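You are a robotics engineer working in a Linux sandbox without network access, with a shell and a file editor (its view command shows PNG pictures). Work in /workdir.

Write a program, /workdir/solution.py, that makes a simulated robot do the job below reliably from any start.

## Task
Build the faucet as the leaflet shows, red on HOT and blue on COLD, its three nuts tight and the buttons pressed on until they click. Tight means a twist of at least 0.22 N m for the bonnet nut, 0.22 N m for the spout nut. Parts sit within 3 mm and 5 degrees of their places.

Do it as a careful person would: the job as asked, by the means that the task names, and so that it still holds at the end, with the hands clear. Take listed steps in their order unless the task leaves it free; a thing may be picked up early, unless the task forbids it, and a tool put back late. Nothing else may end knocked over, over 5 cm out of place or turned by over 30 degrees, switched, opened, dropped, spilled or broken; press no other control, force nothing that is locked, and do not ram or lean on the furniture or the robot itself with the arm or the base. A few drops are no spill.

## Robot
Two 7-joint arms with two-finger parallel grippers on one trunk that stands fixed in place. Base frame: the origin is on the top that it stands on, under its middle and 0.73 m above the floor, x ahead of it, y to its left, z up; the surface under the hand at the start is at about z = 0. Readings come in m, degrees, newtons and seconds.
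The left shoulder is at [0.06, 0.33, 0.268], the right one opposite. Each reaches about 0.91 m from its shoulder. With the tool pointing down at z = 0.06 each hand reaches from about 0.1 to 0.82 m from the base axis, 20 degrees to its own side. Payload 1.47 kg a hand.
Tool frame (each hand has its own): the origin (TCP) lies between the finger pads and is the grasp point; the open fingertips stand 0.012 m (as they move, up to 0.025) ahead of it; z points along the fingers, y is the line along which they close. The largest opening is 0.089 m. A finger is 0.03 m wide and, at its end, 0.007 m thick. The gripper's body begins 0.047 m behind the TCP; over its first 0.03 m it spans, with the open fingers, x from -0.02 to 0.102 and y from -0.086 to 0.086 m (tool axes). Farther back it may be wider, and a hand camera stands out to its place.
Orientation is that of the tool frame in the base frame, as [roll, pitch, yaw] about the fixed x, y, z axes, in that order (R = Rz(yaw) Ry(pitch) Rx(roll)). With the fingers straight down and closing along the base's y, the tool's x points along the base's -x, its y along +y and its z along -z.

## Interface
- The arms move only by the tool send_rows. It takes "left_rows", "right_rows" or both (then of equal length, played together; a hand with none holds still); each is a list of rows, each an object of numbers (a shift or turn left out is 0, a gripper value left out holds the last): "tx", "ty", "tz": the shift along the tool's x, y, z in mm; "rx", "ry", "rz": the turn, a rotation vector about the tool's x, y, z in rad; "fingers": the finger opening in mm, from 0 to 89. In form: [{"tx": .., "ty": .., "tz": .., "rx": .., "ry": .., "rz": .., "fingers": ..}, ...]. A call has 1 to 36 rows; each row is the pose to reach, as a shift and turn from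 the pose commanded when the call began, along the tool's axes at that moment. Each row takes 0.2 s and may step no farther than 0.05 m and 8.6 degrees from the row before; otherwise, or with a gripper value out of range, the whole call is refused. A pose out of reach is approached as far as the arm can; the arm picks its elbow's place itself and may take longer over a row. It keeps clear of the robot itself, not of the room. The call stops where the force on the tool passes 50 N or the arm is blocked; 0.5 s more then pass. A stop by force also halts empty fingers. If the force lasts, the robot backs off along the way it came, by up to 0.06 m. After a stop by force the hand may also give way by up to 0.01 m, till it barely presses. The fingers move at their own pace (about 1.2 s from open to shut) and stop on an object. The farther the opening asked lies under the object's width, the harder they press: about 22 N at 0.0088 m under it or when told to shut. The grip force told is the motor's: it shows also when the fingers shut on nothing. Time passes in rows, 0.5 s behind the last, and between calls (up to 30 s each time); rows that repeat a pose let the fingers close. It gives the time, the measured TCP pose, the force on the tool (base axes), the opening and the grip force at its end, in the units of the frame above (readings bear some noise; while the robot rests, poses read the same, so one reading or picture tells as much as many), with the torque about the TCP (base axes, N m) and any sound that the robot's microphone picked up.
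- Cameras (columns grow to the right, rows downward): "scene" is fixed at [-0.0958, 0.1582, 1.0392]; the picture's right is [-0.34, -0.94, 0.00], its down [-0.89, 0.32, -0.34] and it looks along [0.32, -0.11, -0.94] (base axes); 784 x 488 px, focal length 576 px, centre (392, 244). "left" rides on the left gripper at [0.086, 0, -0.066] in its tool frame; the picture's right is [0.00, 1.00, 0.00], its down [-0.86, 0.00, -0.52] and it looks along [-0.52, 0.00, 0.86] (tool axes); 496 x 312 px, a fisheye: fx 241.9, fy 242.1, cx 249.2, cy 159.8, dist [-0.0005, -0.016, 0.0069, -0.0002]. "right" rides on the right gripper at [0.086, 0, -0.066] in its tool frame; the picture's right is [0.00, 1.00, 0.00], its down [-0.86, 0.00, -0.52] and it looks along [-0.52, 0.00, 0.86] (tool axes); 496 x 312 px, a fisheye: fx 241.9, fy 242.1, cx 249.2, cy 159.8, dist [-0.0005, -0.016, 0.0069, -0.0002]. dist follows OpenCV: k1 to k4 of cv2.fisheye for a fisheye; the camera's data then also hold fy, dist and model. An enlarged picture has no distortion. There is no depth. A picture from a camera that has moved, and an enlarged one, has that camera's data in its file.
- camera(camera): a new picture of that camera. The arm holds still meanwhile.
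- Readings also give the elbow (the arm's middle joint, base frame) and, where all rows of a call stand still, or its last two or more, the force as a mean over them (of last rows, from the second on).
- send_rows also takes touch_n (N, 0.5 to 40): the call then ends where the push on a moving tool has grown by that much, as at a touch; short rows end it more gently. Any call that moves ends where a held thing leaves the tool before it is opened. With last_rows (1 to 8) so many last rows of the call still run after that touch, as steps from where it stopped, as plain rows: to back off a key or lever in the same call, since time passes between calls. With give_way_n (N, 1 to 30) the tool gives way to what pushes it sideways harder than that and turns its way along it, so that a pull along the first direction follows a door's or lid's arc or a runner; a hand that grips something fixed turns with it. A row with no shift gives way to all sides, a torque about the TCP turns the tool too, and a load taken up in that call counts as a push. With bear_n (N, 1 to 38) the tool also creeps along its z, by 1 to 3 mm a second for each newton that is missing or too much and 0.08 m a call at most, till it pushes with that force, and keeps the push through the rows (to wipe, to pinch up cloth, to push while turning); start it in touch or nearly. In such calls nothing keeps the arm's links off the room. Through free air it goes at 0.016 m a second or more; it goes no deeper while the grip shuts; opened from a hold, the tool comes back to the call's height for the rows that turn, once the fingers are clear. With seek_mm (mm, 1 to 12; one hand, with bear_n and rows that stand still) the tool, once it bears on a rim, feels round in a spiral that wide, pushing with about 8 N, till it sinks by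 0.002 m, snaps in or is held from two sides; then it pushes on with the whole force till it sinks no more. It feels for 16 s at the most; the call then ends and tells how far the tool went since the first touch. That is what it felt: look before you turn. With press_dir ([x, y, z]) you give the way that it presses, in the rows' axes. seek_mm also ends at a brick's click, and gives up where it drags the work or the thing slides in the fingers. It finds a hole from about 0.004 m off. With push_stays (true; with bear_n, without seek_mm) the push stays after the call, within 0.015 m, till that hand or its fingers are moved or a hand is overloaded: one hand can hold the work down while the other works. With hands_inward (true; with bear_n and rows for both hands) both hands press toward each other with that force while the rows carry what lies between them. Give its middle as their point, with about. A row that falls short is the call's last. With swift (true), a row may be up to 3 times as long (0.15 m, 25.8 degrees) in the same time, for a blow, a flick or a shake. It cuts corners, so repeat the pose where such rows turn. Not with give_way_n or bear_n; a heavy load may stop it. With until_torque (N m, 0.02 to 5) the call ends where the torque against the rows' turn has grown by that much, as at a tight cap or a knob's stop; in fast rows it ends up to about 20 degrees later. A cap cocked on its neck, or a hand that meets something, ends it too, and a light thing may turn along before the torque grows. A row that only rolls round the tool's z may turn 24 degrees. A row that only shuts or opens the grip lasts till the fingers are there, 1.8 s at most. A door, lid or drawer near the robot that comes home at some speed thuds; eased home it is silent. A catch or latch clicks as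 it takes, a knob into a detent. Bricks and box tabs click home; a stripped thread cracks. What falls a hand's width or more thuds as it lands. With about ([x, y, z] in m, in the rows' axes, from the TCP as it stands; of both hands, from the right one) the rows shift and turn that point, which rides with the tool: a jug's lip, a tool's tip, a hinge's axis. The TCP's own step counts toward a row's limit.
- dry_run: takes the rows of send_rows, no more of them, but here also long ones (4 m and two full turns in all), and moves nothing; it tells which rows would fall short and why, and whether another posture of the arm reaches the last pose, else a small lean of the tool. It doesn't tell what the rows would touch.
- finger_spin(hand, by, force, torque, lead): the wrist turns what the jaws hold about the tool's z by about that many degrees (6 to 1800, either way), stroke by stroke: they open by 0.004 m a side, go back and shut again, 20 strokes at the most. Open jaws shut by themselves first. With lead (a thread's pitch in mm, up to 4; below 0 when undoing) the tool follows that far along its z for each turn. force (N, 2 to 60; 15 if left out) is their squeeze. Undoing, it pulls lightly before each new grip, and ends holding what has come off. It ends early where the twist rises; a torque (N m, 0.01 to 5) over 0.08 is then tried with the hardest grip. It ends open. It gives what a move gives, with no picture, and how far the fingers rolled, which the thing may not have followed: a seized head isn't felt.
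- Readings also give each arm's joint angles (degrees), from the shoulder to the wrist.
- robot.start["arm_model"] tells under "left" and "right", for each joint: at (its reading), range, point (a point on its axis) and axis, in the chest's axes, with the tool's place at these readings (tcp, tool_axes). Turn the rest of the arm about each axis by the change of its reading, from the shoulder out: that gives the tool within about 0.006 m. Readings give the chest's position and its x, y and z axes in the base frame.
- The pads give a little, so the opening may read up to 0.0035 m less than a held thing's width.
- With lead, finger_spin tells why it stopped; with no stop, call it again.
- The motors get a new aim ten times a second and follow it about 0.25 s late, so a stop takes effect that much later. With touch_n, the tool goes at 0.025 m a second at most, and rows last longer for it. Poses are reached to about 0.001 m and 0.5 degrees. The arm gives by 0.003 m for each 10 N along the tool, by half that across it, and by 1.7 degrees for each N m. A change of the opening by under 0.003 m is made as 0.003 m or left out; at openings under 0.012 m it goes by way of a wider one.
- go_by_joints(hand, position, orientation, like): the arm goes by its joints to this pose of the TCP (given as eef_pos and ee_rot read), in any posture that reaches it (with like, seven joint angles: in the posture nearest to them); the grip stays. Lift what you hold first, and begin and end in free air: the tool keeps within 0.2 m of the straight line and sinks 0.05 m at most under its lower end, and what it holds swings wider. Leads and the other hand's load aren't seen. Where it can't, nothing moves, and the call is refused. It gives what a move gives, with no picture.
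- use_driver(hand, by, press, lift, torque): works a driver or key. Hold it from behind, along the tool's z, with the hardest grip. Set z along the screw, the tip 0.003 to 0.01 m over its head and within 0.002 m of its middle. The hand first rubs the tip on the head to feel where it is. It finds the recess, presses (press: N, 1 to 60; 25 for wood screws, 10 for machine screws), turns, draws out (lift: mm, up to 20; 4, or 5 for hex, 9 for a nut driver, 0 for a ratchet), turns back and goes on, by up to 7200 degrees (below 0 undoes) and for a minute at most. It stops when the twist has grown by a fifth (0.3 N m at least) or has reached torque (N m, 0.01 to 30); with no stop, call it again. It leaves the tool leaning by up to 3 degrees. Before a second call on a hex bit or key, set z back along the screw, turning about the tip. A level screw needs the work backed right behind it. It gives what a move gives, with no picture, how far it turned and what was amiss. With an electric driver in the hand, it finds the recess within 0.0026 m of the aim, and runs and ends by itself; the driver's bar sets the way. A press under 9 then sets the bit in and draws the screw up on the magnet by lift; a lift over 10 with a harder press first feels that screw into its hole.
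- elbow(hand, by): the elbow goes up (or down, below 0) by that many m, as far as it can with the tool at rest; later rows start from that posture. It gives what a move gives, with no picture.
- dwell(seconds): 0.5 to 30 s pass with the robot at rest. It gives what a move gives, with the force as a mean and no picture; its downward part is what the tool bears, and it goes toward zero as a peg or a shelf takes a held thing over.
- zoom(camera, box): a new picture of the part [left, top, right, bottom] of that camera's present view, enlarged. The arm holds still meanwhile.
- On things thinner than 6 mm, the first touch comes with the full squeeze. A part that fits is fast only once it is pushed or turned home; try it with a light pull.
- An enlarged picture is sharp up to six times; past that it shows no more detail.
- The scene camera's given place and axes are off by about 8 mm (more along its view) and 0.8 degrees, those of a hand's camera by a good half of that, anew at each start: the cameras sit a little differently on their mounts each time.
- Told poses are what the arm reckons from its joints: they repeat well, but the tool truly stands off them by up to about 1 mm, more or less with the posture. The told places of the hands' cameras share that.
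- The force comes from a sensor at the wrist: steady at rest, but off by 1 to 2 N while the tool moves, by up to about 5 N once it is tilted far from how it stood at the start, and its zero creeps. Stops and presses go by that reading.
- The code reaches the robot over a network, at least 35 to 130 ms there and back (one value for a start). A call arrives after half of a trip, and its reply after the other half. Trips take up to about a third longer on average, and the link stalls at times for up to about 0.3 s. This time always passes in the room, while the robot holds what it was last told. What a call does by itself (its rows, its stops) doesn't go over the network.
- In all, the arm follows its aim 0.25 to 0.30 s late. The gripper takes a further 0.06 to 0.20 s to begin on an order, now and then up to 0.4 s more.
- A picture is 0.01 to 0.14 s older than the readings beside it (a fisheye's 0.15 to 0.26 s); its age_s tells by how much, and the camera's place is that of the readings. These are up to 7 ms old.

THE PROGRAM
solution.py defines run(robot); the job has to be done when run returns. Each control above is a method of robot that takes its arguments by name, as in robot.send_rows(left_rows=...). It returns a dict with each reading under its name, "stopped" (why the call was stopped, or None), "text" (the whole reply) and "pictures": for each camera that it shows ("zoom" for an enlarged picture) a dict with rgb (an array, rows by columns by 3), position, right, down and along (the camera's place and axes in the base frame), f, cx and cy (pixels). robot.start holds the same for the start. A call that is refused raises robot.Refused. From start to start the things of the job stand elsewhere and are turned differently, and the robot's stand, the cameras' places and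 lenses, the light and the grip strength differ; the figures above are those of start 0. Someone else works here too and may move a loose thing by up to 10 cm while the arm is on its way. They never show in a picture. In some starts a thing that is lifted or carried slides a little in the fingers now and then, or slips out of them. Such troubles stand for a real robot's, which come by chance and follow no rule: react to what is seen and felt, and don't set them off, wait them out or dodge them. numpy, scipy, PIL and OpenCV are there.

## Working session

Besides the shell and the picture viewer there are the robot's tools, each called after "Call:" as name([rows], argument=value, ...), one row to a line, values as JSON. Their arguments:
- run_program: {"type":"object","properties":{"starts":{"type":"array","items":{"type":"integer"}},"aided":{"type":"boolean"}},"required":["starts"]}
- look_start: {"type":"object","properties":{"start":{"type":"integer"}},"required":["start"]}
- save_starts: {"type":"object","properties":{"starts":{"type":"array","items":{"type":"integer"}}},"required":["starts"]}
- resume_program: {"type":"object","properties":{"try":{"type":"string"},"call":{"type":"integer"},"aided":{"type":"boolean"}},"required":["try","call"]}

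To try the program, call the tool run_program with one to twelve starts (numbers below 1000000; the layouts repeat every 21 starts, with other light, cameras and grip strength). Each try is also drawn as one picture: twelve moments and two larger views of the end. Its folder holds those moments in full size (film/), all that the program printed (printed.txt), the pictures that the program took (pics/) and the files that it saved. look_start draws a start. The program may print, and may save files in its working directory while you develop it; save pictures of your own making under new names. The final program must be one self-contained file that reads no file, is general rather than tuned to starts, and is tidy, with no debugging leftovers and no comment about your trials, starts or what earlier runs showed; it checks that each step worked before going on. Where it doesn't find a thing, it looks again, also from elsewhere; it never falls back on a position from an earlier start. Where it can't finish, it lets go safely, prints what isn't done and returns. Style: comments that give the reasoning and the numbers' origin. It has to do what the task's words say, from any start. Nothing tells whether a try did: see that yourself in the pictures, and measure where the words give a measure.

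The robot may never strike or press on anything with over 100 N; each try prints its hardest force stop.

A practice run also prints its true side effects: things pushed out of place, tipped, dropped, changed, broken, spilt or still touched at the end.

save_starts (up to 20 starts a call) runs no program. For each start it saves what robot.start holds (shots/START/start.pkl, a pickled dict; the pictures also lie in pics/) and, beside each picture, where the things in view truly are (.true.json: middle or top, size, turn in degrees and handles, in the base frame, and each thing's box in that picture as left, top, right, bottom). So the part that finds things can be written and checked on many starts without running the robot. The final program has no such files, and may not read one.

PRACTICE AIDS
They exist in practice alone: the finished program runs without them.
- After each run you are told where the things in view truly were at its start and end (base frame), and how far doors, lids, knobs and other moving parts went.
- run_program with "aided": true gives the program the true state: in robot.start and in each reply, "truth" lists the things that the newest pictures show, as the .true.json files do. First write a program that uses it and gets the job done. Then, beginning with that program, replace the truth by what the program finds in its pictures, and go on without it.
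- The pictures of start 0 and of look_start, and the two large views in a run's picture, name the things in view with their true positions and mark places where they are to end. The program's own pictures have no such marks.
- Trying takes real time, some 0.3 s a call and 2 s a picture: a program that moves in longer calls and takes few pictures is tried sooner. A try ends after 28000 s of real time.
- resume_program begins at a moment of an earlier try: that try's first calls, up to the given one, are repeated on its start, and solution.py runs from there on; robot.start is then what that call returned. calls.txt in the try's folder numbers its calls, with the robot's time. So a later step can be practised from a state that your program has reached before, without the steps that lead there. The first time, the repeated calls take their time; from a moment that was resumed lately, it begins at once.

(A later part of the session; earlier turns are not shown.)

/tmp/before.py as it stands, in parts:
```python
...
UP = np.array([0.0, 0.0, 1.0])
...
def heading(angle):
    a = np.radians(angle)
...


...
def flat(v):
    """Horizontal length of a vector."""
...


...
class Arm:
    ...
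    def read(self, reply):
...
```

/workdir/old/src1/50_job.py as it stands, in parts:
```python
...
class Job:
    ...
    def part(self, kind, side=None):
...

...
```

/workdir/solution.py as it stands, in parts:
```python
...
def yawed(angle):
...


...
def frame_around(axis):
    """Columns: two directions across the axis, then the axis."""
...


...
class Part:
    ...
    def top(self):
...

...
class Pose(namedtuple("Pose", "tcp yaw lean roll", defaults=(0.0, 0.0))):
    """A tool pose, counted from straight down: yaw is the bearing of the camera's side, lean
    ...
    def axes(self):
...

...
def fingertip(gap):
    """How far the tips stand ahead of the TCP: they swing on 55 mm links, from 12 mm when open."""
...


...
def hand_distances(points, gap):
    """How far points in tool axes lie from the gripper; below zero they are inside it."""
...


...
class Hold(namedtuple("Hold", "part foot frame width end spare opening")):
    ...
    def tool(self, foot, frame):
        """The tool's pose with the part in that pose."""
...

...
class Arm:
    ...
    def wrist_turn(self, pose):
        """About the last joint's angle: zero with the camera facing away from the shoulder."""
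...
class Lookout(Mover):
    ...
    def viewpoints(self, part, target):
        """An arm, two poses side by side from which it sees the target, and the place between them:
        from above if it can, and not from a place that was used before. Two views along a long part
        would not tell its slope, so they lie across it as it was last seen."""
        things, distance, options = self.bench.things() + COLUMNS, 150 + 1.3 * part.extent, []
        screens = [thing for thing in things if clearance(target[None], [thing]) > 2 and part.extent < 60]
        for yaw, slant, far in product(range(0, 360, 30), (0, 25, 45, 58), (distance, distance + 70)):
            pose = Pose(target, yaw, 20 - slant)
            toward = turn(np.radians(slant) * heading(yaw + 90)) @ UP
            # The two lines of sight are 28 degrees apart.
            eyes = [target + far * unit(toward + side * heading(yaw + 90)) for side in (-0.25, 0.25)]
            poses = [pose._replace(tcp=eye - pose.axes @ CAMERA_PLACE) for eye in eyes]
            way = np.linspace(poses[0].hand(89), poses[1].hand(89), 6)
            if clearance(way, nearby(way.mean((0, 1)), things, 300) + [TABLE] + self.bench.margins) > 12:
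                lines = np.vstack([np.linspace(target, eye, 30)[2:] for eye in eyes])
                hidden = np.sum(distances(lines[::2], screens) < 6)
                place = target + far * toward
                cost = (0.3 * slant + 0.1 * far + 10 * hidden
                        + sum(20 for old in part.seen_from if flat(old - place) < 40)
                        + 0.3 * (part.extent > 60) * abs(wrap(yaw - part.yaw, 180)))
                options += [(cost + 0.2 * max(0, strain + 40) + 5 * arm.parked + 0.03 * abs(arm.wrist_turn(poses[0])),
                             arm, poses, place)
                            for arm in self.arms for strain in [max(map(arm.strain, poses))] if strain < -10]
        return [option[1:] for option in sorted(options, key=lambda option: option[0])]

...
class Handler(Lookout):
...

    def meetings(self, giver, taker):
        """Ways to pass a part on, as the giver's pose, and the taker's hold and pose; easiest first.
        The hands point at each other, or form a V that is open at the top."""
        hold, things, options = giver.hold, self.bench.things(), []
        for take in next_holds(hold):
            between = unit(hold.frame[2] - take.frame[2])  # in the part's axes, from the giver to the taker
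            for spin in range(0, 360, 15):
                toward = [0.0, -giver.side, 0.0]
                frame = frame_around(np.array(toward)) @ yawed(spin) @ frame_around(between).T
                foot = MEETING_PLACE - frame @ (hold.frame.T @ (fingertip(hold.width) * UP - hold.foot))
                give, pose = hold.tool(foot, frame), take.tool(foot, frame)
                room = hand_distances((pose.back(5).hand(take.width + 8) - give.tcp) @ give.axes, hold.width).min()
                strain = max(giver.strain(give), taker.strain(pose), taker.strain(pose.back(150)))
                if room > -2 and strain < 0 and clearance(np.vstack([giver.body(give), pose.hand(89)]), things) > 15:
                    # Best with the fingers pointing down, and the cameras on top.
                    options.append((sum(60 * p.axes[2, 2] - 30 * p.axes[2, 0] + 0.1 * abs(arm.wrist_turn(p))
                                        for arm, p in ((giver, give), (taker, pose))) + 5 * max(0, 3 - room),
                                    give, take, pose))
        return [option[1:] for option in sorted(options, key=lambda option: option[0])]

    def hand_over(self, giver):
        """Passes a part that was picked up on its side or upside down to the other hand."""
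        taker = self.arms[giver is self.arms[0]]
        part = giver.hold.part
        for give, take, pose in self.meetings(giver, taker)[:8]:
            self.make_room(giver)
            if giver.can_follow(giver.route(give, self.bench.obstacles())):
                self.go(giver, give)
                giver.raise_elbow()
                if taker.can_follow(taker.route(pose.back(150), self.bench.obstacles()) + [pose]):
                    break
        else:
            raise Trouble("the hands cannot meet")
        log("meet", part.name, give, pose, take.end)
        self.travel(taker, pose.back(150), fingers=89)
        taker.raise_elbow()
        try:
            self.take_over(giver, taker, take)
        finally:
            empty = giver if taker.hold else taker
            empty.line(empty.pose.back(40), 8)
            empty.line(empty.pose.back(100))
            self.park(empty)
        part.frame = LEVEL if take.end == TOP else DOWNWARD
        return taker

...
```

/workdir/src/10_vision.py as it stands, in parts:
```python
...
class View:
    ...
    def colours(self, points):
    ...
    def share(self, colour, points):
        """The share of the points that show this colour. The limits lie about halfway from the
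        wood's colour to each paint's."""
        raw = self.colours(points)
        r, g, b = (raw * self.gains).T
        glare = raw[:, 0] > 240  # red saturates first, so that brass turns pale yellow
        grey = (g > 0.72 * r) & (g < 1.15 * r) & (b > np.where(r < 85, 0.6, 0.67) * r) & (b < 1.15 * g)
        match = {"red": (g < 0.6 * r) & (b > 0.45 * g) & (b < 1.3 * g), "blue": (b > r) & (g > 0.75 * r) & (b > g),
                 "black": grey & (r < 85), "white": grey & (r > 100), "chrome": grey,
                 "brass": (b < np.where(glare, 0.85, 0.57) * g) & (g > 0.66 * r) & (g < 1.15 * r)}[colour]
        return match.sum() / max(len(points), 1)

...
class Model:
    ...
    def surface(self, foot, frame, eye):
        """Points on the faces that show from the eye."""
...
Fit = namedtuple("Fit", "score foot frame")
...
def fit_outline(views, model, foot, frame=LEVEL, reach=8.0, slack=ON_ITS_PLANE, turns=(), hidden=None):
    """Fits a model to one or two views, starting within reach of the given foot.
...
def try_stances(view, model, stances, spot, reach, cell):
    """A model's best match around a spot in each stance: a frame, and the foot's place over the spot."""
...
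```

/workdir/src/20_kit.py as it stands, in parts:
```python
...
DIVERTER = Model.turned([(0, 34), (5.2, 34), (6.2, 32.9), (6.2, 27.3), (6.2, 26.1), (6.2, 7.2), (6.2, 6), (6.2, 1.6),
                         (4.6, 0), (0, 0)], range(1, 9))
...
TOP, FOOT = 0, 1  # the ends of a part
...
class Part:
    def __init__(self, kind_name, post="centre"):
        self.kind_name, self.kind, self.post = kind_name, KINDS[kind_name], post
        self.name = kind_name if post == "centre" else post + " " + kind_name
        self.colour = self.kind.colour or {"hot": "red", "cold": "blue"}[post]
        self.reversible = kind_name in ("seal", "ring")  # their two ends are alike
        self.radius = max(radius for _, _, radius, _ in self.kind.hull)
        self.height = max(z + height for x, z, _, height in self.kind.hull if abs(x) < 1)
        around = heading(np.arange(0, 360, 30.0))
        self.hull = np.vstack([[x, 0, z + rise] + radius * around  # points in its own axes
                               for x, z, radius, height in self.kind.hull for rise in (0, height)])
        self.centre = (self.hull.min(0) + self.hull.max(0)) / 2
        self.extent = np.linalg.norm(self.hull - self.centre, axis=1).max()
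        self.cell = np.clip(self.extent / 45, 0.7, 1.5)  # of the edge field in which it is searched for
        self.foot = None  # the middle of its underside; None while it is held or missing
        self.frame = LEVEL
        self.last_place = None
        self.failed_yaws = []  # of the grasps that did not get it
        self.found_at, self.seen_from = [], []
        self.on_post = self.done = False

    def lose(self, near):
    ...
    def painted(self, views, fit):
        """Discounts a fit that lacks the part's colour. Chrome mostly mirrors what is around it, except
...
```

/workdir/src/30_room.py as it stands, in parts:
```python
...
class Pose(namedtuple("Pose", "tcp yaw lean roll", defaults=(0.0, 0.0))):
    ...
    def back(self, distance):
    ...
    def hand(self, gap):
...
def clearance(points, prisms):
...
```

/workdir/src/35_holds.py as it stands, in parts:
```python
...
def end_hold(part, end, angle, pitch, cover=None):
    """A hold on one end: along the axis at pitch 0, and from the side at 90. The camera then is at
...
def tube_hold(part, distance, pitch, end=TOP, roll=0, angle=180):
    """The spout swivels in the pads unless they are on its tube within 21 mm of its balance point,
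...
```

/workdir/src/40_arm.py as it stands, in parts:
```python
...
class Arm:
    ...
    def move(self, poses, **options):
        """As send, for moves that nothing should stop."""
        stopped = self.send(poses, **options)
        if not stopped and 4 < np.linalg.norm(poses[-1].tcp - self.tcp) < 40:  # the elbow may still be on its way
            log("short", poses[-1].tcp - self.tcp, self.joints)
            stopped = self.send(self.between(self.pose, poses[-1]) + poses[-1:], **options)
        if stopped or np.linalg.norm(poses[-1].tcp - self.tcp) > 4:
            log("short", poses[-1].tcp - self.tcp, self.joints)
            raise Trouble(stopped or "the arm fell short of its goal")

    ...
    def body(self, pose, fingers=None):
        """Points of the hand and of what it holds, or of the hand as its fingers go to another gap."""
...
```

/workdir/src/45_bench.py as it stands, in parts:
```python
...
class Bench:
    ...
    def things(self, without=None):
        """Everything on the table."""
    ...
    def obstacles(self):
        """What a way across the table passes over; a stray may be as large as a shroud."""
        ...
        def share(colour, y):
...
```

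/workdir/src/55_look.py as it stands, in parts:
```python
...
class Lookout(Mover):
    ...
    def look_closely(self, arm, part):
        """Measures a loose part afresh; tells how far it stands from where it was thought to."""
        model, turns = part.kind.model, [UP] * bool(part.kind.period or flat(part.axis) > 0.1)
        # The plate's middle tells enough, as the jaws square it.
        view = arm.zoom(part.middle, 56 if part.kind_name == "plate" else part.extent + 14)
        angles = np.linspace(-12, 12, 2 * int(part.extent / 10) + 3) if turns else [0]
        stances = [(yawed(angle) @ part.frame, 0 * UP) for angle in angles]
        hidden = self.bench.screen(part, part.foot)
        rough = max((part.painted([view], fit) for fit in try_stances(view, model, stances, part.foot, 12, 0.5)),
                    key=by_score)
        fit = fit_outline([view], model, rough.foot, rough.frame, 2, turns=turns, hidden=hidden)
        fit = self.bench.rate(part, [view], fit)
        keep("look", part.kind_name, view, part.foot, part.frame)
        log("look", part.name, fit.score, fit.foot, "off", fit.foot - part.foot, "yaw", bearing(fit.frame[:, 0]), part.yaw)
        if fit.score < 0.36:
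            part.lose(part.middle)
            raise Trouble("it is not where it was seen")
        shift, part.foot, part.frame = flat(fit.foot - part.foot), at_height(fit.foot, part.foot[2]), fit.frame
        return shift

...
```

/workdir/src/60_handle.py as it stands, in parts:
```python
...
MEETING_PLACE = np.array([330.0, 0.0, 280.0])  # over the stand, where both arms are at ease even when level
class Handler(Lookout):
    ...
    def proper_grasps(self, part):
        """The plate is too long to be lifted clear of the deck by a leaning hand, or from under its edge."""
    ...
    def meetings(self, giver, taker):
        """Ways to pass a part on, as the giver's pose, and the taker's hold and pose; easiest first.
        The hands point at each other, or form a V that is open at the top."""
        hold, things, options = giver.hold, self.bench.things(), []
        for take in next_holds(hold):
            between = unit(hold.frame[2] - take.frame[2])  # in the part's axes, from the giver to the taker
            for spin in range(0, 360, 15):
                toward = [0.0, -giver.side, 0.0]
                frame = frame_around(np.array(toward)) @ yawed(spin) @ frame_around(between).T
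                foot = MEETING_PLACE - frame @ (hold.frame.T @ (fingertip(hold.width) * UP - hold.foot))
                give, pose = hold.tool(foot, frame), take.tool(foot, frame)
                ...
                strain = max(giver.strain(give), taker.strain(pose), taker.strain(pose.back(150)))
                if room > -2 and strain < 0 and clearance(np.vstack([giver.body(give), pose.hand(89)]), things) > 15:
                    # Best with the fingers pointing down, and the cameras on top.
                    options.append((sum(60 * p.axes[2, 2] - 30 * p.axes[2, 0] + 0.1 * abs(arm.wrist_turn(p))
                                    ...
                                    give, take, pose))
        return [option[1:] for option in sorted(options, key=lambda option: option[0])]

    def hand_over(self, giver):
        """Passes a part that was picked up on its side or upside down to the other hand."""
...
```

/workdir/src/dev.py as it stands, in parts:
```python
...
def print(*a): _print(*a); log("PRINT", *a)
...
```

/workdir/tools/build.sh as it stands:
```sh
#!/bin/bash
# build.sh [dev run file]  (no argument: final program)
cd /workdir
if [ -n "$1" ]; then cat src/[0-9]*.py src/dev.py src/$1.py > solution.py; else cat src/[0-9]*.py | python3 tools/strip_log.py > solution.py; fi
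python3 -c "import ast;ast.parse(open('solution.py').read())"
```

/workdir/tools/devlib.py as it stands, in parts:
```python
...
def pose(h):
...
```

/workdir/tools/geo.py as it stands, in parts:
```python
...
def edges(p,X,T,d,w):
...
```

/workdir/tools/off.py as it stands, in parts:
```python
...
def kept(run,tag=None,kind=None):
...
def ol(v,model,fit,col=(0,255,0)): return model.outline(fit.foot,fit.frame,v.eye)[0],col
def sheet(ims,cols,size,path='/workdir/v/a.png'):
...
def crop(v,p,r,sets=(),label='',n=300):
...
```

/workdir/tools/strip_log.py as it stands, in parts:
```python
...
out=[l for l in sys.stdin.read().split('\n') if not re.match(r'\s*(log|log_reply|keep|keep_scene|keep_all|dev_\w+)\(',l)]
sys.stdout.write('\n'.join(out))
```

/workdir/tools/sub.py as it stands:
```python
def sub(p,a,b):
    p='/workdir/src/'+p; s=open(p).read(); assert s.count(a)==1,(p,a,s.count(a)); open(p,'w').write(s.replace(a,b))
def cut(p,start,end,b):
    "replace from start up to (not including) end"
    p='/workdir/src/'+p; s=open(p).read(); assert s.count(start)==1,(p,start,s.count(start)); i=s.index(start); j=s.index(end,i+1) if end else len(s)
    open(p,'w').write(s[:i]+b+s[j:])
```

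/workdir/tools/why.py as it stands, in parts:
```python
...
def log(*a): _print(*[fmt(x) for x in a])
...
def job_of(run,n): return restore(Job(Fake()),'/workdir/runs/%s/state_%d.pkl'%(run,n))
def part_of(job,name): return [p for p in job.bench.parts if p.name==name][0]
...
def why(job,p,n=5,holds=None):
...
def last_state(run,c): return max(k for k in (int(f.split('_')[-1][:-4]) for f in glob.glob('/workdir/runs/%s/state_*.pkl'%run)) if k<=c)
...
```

```bash
cd /workdir && cat > /tmp/t4.py <<'E'
exec(open('/workdir/tools/why.py').read())
K=kept('056_start228','look','diverter'); ims=[]
for k in K[:1]:
    v=k[2]; foot,frame=k[3][:2]; ims.append(crop(v,foot+17*UP,32,[ol(v,DIVERTER,Fit(0,foot,frame))],n=400)); ims.append(crop(v,foot+17*UP,32,[],n=400))
    pts=DIVERTER.surface(foot,frame,v.eye); log(v.eye,v.gains,np.percentile(v.colours(pts)*v.gains,[10,50,90],axis=0),v.share('white',pts),v.share('chrome',pts))
    f=fit_outline([v],DIVERTER,foot,frame,4); log(f.score,f.foot-foot)
for k in kept('056_start221','bore')[:3] if 0 else kept('056_start221','bore','hot seal')[:3]:
    v=k[2]; top=k[3][0]; ims.append(crop(v,top,16,[],n=400)); pts=top+7*heading(np.arange(0,360,10.)); log(v.gains,np.percentile(v.colours(pts)*v.gains,[10,50,90],axis=0))
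sheet(ims,5,300)
E
python3 /tmp/t4.py; grep "found leaflet\|refit" runs/056_start222/log.txt | cut -c1-120; grep -l "leant" runs/05[56]*/log.txt
```

```text
[127.5  39.9 151.1] [1.2 1.1 1. ] [[107.5  74.4  24.7]
 [136.2 112.9  78. ]
 [197.4 183.1 157.6]] 0.40 0.40
0.41 [ 0.5 -0.4 -0. ]
[1.1 1.2 1.3] [[ 7.4  5.2  5.1]
 [12.6 10.4  7. ]
 [19.5 16.2 14.7]]
[1.1 1.2 1.3] [[ 7.4  6.4  3.2]
 [12.6 10.4  8.3]
 [18.4 15.  12.8]]
[1.1 1.2 1.3] [[10.1  8.2  7.5]
 [17.5 15.2 13.8]
 [24.8 23.4 21.4]]
[108 127s] found leaflet [518.3 -88.1   0. ] 0.00 (0.70)
[108 127s] refit 0.39 [519.  -49.1   0.2] -0.10 8
runs/056_start222/log.txt
```

View /workdir/v/a.png

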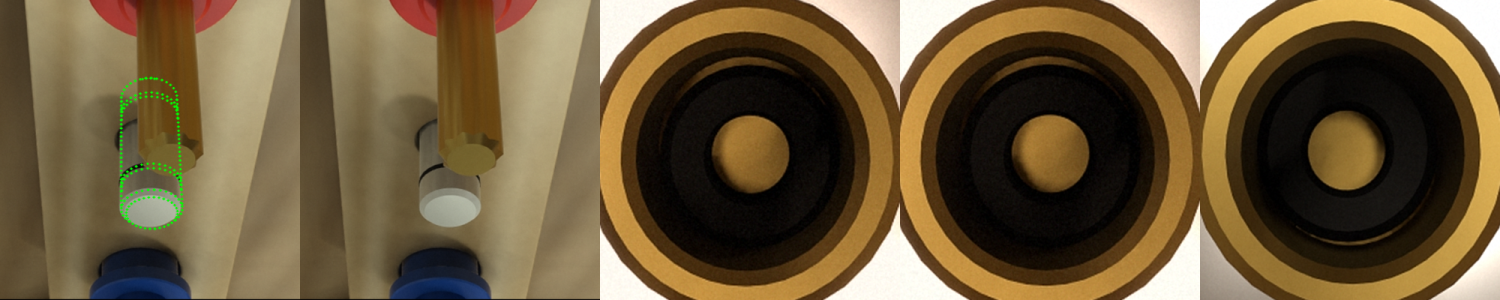

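```bash
cd /workdir && python3 - <<'E'
exec(open('tools/sub.py').read())
sub('10_vision.py','''        match = {"red": (g < 0.6 * r)''','''        dark = np.max([r, g, b], 0) < 30  # there the grain drowns any hue
        match = {"red": (g < 0.6 * r)''')
sub('10_vision.py','"black": grey & (r < 85),','"black": grey & (r < 85) | dark,')
sub('55_look.py','''        rough = max((part.painted([view], fit) for fit in try_stances(view, model, stances, part.foot, 12, 0.5)),
                    key=by_score)
''','''        # Where a neighbour hides some of it, the wider search may take that neighbour's edges.
        rough = max((part.painted([view], fit) for reach in (12, 3)
                     for fit in try_stances(view, model, stances, part.foot, reach, 0.5)), key=by_score)
''')
sub('55_look.py','''        if fit.score < 0.36:
            part.lose(part.middle)
''','''        if fit.score < 0.36:
            part.failed_yaws.append(arm.pose.yaw)
            part.lose(part.middle)
''')
sub('20_kit.py','# of the grasps that did not get it','# of the hands that did not see or get it')
sub('40_arm.py','''        if not stopped and 4 < np.linalg.norm(poses[-1].tcp - self.tcp) < 40:  # the elbow may still be on its way
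''','''        free = not stopped and "leant on" not in self.reply["text"]
        if free and 4 < np.linalg.norm(poses[-1].tcp - self.tcp) < 40:  # the elbow may still be on its way
''')
sub('60_handle.py','hold, things, options = giver.hold, self.bench.things(), []','hold, things, options = giver.hold, self.bench.obstacles(), []')
sub('60_handle.py','''                if room > -2 and strain < 0 and clearance(np.vstack([giver.body(give), pose.hand(89)]), things) > 15:
''','''                # Each hand comes or goes along its own line, which may take its wrist near the leaflet.
                hands = [giver.body(give)] + [p.back(way).hand(89) for p in (give, pose) for way in (0, 75, 150)]
                if room > -2 and strain < 0 and clearance(np.vstack(hands), things) > 25:
''')
E
tools/build.sh dev_run; cat > /tmp/t5.py <<'E'
exec(open('/workdir/tools/why.py').read())
if sys.argv[1]=='0':
    rows=[]
    for r in sorted(glob.glob('/workdir/runs/05[1356]_start*')+glob.glob('/workdir/runs/04*_start*')):
        r=os.path.basename(r)
        if not os.path.exists('/workdir/runs/%s/kept.pkl'%r): continue
        L=open('/workdir/runs/%s/log.txt'%r).read()
        if not any(float(m)<0.8 for m in re.findall(r'bore ([\d.]+)',L)): continue
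        old=re.findall(r'\] bore ([\d.]+) ([\d.]+) (.*)',L); K=kept(r,'bore','hot seal')+kept(r,'bore','cold seal')
        for k,o in zip(K,old):
            v=k[2]; top=k[3][0]; ring,floor=(v.share("black", top + radius * heading(np.arange(0, 360, 10.0))) for radius in (7, 1.5))
            inb=[(round(t[0][2]),t[3]) for t in k[3][1] if flat(t[0]-top)<8]
            if float(o[0])<0.8 or floor>0.2: log(r,o[:2],'->',ring,floor,inb)
else:
    job=job_of('056_start228',last_state('056_start228',143)); p=part_of(job,'diverter'); a=job.arms[0]
    for k in kept('056_start228','look','diverter')[:3]:
        a.zoom=lambda *x:k[2]; p.foot,p.frame=k[3][:2]; 
        import builtins; keep=lambda *a:None
        try: job.look_closely(a,p)
        except Trouble as t: log(t)
    p.foot,p.frame=k[3][:2]; p.failed_yaws=[-75]; log([(a.name,ps[1][1:]) for a,ps,h in job.proper_grasps(p)[:3]])
    for run,n in (('056_start222',144),('056_start228',143)):
      job=job_of(run,last_state(run,n)); log(run,job.bench.leaflet[0][:2])
      for name,end,pitch in (('diverter',TOP,90),('diverter',FOOT,90),('hot shroud',FOOT,0),('hot shroud',TOP,90),('hot handle',FOOT,0),('plate',FOOT,0),('hot button',FOOT,90),('hot cartridge',FOOT,90),('spout',0,0)):
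        p=part_of(job,name); out=[]
        for g,t in (job.arms,job.arms[::-1]):
            for h in ([tube_hold(p,109,24,FOOT,roll,0) for roll in (-90,90)] if name=='spout' else [end_hold(p,end,0,pitch)]):
                g.hold=h; g.gap=h.width; out.append(len(job.meetings(g,t))); g.hold=None
        log('  ',name,end,pitch,out)
E
sed -i '1a import re' /tmp/t5.py; (timeout 200 python3 /tmp/t5.py 0 > /tmp/o0.txt 2>&1 &) ; timeout 200 python3 /tmp/t5.py 1 | cut -c1-200; sleep 20; cut -c1-120 /tmp/o0.txt | head -40
```

```text
look diverter 0.72 [ 86.7 177.7   5.1] off [ 0.5 -0.5  0.1] yaw 0.00 0.00
look diverter 0.71 [ 87.2 178.1   5. ] off [0.  0.2 0.1] yaw 0.00 0.00
look diverter 0.74 [ 86.9 178.    5. ] off [-0.5  0.   0.1] yaw 0.00 0.00
((left (-45.02 -24.11 -0.08)) (right (134.98 24.11 0.08)) (right (-45.02 -24.11 -0.08)))
056_start222 (629.03 -49.25)
   diverter 0 90 (8 8)
   diverter 1 90 (8 8)
   hot shroud 1 0 (20 20)
   hot shroud 0 90 (9 9)
   hot handle 1 0 (20 20)
   plate 1 0 (24 24)
   hot button 1 90 (9 9)
   hot cartridge 1 90 (9 9)
   spout 0 0 (3 1 2 3)
056_start228 (594.85 -19.73)
   diverter 0 90 (5 6)
   diverter 1 90 (5 6)
   hot shroud 1 0 (20 20)
   hot shroud 0 90 (6 7)
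   hot handle 1 0 (20 20)
   plate 1 0 (20 20)
   hot button 1 90 (6 7)
   hot cartridge 1 90 (6 7)
   spout 0 0 (3 0 1 1)
040_start47 (0.75 0.00) -> 1.00 0.00 ((80 0))
041_start112 (0.72 0.00) -> 1.00 0.00 ((80 0))
045_start115 (0.78 0.00) -> 1.00 0.00 ((80 0))
045_start124 (0.75 0.00) -> 1.00 0.00 ((80 0))
053_start130 (0.75 0.39) -> 1.00 0.94 ((109 22))
055_start215 (0.72 0.00) -> 1.00 0.00 ()
056_start221 (0.50 0.00) -> 1.00 0.00 ()
056_start221 (0.69 0.00) -> 1.00 0.00 ()
056_start222 (0.69 0.00) -> 1.00 0.00 ()
```

```bash
cd /workdir && cat > /tmp/t6.py <<'E'
exec(open('/workdir/tools/why.py').read())
job=job_of('056_start222',last_state('056_start222',154)); b=job.bench
P=Pose(np.array([365.3,-28.3,280]),135,90,0); log([(w,clearance(P.back(w).hand(89),b.leaflet),clearance(P.back(w).hand(89),b.margins)) for w in (0,75,100,125,150)])
import inspect
src=open('/workdir/solution.py').read(); i=src.index('    def meetings('); j=src.index('    def hand_over(')
s=src[i:j].replace('clearance(np.vstack(hands), things) > 25','clearance(np.vstack([hands[0],hands[4]]),b.things())>15').replace('return [option[1:] for','return [(option[0],[clearance(p.back(w).hand(89),things) for p in (option[1],option[3]) for w in (0,150)]) for')
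exec('class X:\n'+s)
for run,n in (('056_start222',144),('056_start228',143)):
    job=job_of(run,last_state(run,n)); b=job.bench; p=part_of(job,'spout')
    for g,t in (job.arms,job.arms[::-1]):
        for roll in (-90,90):
            g.hold=tube_hold(p,109,24,FOOT,roll,0); g.gap=18; M=X.meetings(job,g,t); g.hold=None
            log(run[-3:],g.name,roll,len(M),[np.round(m[1]) for m in M[:5]])
E
python3 /tmp/t6.py | cut -c1-220
```

```text
((0 29.67 215.01) (75 -7.51 173.58) (100 5.31 163.23) (125 2.63 154.89) (150 -4.77 152.00))
222 left -90 8 ([117.  94. 154. 152.] [102.  68. 120. 112.] [70. 50. 81. 71.] [48. 19. 55. 16.] [32. 19. 35. -7.])
222 left 90 3 ([98. 94. 64. 41.] [66. 45. 40. 11.] [ 44.  19.  23. -11.])
222 right -90 6 ([89. 85. 67. 41.] [61. 36. 41. 27.] [39.  1. 29. 24.] [ 24. -16.  19.  23.] [ 23. -19.  25. -23.])
222 right 90 7 ([114.  92. 164. 153.] [ 87.  64. 125. 114.] [62. 39. 83. 82.] [39.  4. 58. 40.] [ 28. -16.  37.  29.])
228 left -90 3 ([101.  96. 128. 121.] [ 91.  69. 100.  87.] [70. 50. 62. 49.])
228 left 90 1 ([98. 94. 40. -4.])
228 right -90 2 ([70. 52. 67. 41.] [19. 13. 42. 27.])
228 right 90 3 ([ 83.  57. 154. 153.] [ 71.  20. 125. 115.] [23.  2. 85. 77.])
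```

```bash
cd /workdir && python3 - <<'E'
exec(open('tools/sub.py').read())
cut('60_handle.py','            for spin in range(0, 360, 15):\n                toward','        return [option[1:] for option in sorted(options, key=lambda option: option[0])]\n\n    def hand_over','''            for spin, nearer in product(range(0, 360, 15), (0, 45)):
                toward, place = np.array([0.0, -giver.side, 0.0]), MEETING_PLACE - [nearer, 0, 0]
                frame = frame_around(toward) @ yawed(spin) @ frame_around(between).T
                foot = place - frame @ (hold.frame.T @ (fingertip(hold.width) * UP - hold.foot))
                give, pose = hold.tool(foot, frame), take.tool(foot, frame)
                play = hand_distances((pose.back(5).hand(take.width + 8) - give.tcp) @ give.axes, hold.width).min()
                strain = max(giver.strain(give), taker.strain(pose), taker.strain(pose.back(150)))
                # Each hand comes or goes along its own line, which may take its wrist near the leaflet.
                hands = [p.back(way).hand(89) for p in (give, pose) for way in (0, 50, 100, 150)]
                if play > -2 and strain < 0 and (room := clearance(np.vstack([giver.body(give), *hands]), things)) > 15:
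                    # Best with the fingers pointing down, and the cameras on top.
                    cost = sum(60 * p.axes[2, 2] - 30 * p.axes[2, 0] + 0.1 * abs(arm.wrist_turn(p))
                               for arm, p in ((giver, give), (taker, pose)))
                    options.append((cost + 5 * max(0, 3 - play) + max(0, 40 - room) + nearer / 2, give, take, pose))
''')
E
tools/build.sh; awk 'length>120' solution.py; tools/build.sh dev_run; sed -i 's/out.append(len(job.meetings(g,t)))/M=job.meetings(g,t); out.append((len(M),int(M[0][0].tcp[0]) if M else 0))/' /tmp/t5.py; time python3 /tmp/t5.py 1 | tail -20 | cut -c1-120;  awk '/===== hot seal/{f=1} /===== hot cartridge/{f=0} f' runs/056_start222/log.txt | grep -v "elbow\|leads\|not at\|dry\|=====\|hardest" | cut -c1-150 | head -30
```

```text
056_start222 (629.03 -49.25)
   diverter 0 90 ((17 330) (17 330))
   diverter 1 90 ((17 330) (17 330))
   hot shroud 1 0 ((20 330) (20 330))
   hot shroud 0 90 ((19 325) (19 325))
   hot handle 1 0 ((20 330) (20 330))
   plate 1 0 ((24 330) (24 330))
   hot button 1 90 ((19 325) (19 325))
   hot cartridge 1 90 ((18 330) (18 330))
   spout 0 0 ((8 342) (3 345) (5 345) (8 342))
056_start228 (594.85 -19.73)
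   diverter 0 90 ((15 330) (17 330))
   diverter 1 90 ((15 330) (17 330))
   hot shroud 1 0 ((20 330) (20 330))
   hot shroud 0 90 ((15 325) (17 325))
   hot handle 1 0 ((20 330) (20 330))
   plate 1 0 ((24 330) (24 330))
   hot button 1 90 ((15 325) (17 325))
   hot cartridge 1 90 ((15 330) (18 330))
   spout 0 0 ((7 342) (1 300) (3 345) (6 342))
[267 411s] plan hot seal right ([ 224.  -296.7   90.4] 60.00 -40.00 -0.00) end 0 pitch 40.00 9
[270 414s] look hot seal 0.76 [ 197.4 -344.7    0.4] off [1.9 1.3 0.4] yaw 0.00 0.00
[273 420s] gripped hot seal 0.00 21.60 [ 0.4 -0.6  0.3]
[275 423s] PRINT Trouble with the hot seal: the fingers did not close on it
[289 446s] inspect hot seal [ 197.4 -344.7    0. ] 0.88 -> 0.86 [ 197.6 -356.2    6.7] tilt 0.00 ()
[290 446s] plan hot seal left ([ 236.4 -333.4   96.8] -149.53 32.00 -0.00) end 0 pitch 32.00 9
[293 453s] look hot seal 0.99 [ 197.3 -355.9    0.5] off [-0.3  0.3  0.5] yaw 0.47 0.47
[296 459s] gripped hot seal 15.70 28.00 [0.1 0.4 0.8]
[301 470s] set down hot seal [ 225.2 -149.9   -0.2] [ 0.2  0.  -0.2] [0.  0.5 0. ]
[313 479s] inspect hot seal [ 225.2 -149.9    0. ] 0.88 -> 0.90 [ 226.1 -150.9    7.2] tilt 0.00 ()
[317 491s] plan hot seal right ([ 232.8 -144.2  103.8] 45.09 -8.00 0.00) end 0 pitch 8.00 29
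[320 496s] look hot seal 0.82 [ 224.7 -151.4    0.6] off [-1.4 -0.5  0.6] yaw 0.09 0.09
[323 501s] gripped hot seal 16.40 28.40 [ 0.2 -0.6  0.3]
[328 507s] in hand hot seal 0.27 shift [-0.4  1.  -1.4] gap 16.40 
[330 510s] lowered hot seal [  0.5  -0.3 101.4] force [ 0.2 -0.4  0.4] (44.99 -7.90 0.10) 
[334 515s] bore 0.69 0.00 ()
[334 515s] PRINT Trouble with the hot seal: it is not on its post
[337 516s] bore 0.83 0.00 ()
[340 518s] bore 0.83 0.00 ()
[341 518s] plan cold seal right ([ 207.4 -380.5   96.6] 15.00 -32.00 0.00) end 0 pitch 32.00 5
[344 524s] look cold seal 0.67 [ 166.  -391.9    0.4] off [1.9 0.1 0.4] yaw 0.00 0.00
[347 529s] gripped cold seal 15.70 27.90 [ 0.3 -0.9  1.1]
[352 542s] set down cold seal [ 224.9 -175.     0.1] [-0.2  0.   0.1] [0.4 0.2 0.7]
[369 566s] inspect cold seal [ 224.9 -175.     0. ] 0.88 -> 0.72 [ 226.3 -174.6    5.9] tilt 1.55 ()
[374 578s] plan cold seal right ([ 233.1 -168.   103.8] 44.59 -8.00 0.00) end 0 pitch 8.00 24
[377 583s] look cold seal 0.79 [ 225.4 -175.6    0.6] off [-1.  -1.   0.6] yaw -0.41 -0.41
[380 589s] gripped cold seal 0.00 22.20 [ 0.  -0.2  0.3]
[382 592s] PRINT Trouble with the cold seal: the fingers did not close on it
[406 623s] inspect cold seal [ 256.7 -228.7    0. ] 0.89 -> 0.98 [ 259.2 -228.4    7.1] tilt 1.09 ()
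[407 623s] plan cold seal left ([ 268.4 -226.   103.8] -165.02 8.00 0.00) end 0 pitch 8.00 13
real	0m15.254s
user	0m14.528s
sys	0m0.123s
```

```bash
cd /workdir && cp -r src old/src12 && python3 - <<'E'
import re,glob,collections,numpy as np
D=collections.defaultdict(list)
for f in glob.glob('runs/05[56]_start*/log.txt')+glob.glob('runs/04[5-9]_start*/log.txt')+glob.glob('runs/05[0-3]_start*/log.txt'):
    r=f.split('/')[1].replace('_start',':')
    for l in open(f):
        m=re.match(r'\[\d+ \d+s\] (look|in hand|on post) (?:hot |cold )?([a-z ]+?) ([\d.]+) ',l)
        if m:
            s=float(m[3])
            if m[1]=='on post': s=max(s,float(re.search(r'best \(([-\d.]+)',l)[1]))
            if r[:3] in('055','056') or not 'DROPPED' in open(f).read(): D[m[1],m[2]].append((s,r))
for k in sorted(D):
    v=sorted(D[k]); print(k[0],k[1],len(v),'med %.2f'%np.median([s for s,_ in v]),' '.join('%.2f@%s'%x for x in [x for x in v if x[0]>0][:4]))
E
```

```text
in hand bonnet nut 52 med 0.62 0.49@056:222 0.53@045:117 0.53@056:222 0.54@055:218
in hand button 52 med 0.68 0.46@045:119 0.47@055:211 0.54@055:210 0.55@056:221
in hand cartridge 52 med 0.74 0.61@056:227 0.63@056:226 0.67@045:117 0.67@056:222
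in hand diverter 26 med 0.71 0.56@055:214 0.57@055:216 0.60@055:212 0.60@056:219
in hand handle 56 med 0.61 0.30@055:213 0.45@056:222 0.49@056:220 0.49@056:223
in hand plate 27 med 0.54 0.51@055:214 0.52@056:228 0.53@045:124 0.53@055:210
in hand ring 26 med 0.78 0.74@056:224 0.75@056:226 0.75@056:227 0.76@055:20
in hand seal 53 med 0.33 0.21@056:223 0.22@056:221 0.22@056:226 0.23@055:211
in hand shroud 52 med 0.73 0.59@056:222 0.62@056:220 0.64@055:210 0.64@056:223
in hand spout 26 med 0.65 0.34@045:119 0.35@045:124 0.45@056:220 0.54@055:214
in hand spout nut 26 med 0.54 0.43@056:220 0.48@055:214 0.48@056:223 0.50@056:221
look bonnet nut 55 med 0.79 0.72@056:219 0.72@056:227 0.74@055:211 0.74@056:222
look button 53 med 0.89 0.79@055:211 0.82@045:119 0.82@055:210 0.84@055:216
look cartridge 52 med 0.83 0.75@056:220 0.77@055:215 0.78@056:219 0.78@056:227
look diverter 38 med 0.86 0.83@055:211 0.83@056:222 0.84@055:213 0.84@056:219
look handle 61 med 0.67 0.57@056:224 0.58@045:116 0.58@056:229 0.59@055:211
look plate 37 med 0.68 0.59@056:219 0.61@055:210 0.61@055:215 0.61@056:219
look ring 29 med 0.95 0.91@056:221 0.91@056:224 0.91@056:227 0.92@045:116
look seal 84 med 0.85 0.50@055:214 0.62@055:214 0.67@056:222 0.68@056:221
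look shroud 53 med 0.84 0.04@055:211 0.74@045:124 0.74@056:227 0.76@055:211
look spout 34 med 0.60 0.47@045:119 0.48@045:119 0.50@045:124 0.50@045:124
look spout nut 26 med 0.72 0.48@055:216 0.63@055:211 0.66@056:226 0.68@045:119
on post bonnet nut 52 med 0.59 0.51@056:230 0.52@055:20 0.52@055:210 0.55@056:227
on post cartridge 52 med 0.87 0.76@056:226 0.78@045:117 0.84@056:220 0.85@055:210
on post diverter 26 med 0.91 0.82@045:124 0.83@045:117 0.83@055:216 0.83@056:222
on post handle 56 med 0.56 0.42@056:229 0.46@045:119 0.48@055:210 0.48@056:227
on post plate 28 med 0.45 0.40@045:116 0.40@055:211 0.42@056:222 0.43@055:215
on post ring 26 med 0.80 0.77@055:217 0.78@045:116 0.78@055:20 0.78@055:215
on post shroud 52 med 0.70 0.63@045:116 0.65@045:122 0.65@056:223 0.65@056:224
on post spout 26 med 0.79 0.62@045:124 0.67@045:117 0.67@055:217 0.68@055:210
on post spout nut 27 med 0.65 0.57@055:213 0.61@056:229 0.62@045:124 0.62@055:218
```

```bash
cd /workdir && tools/build.sh dev_run
```

```text
(no output)
```

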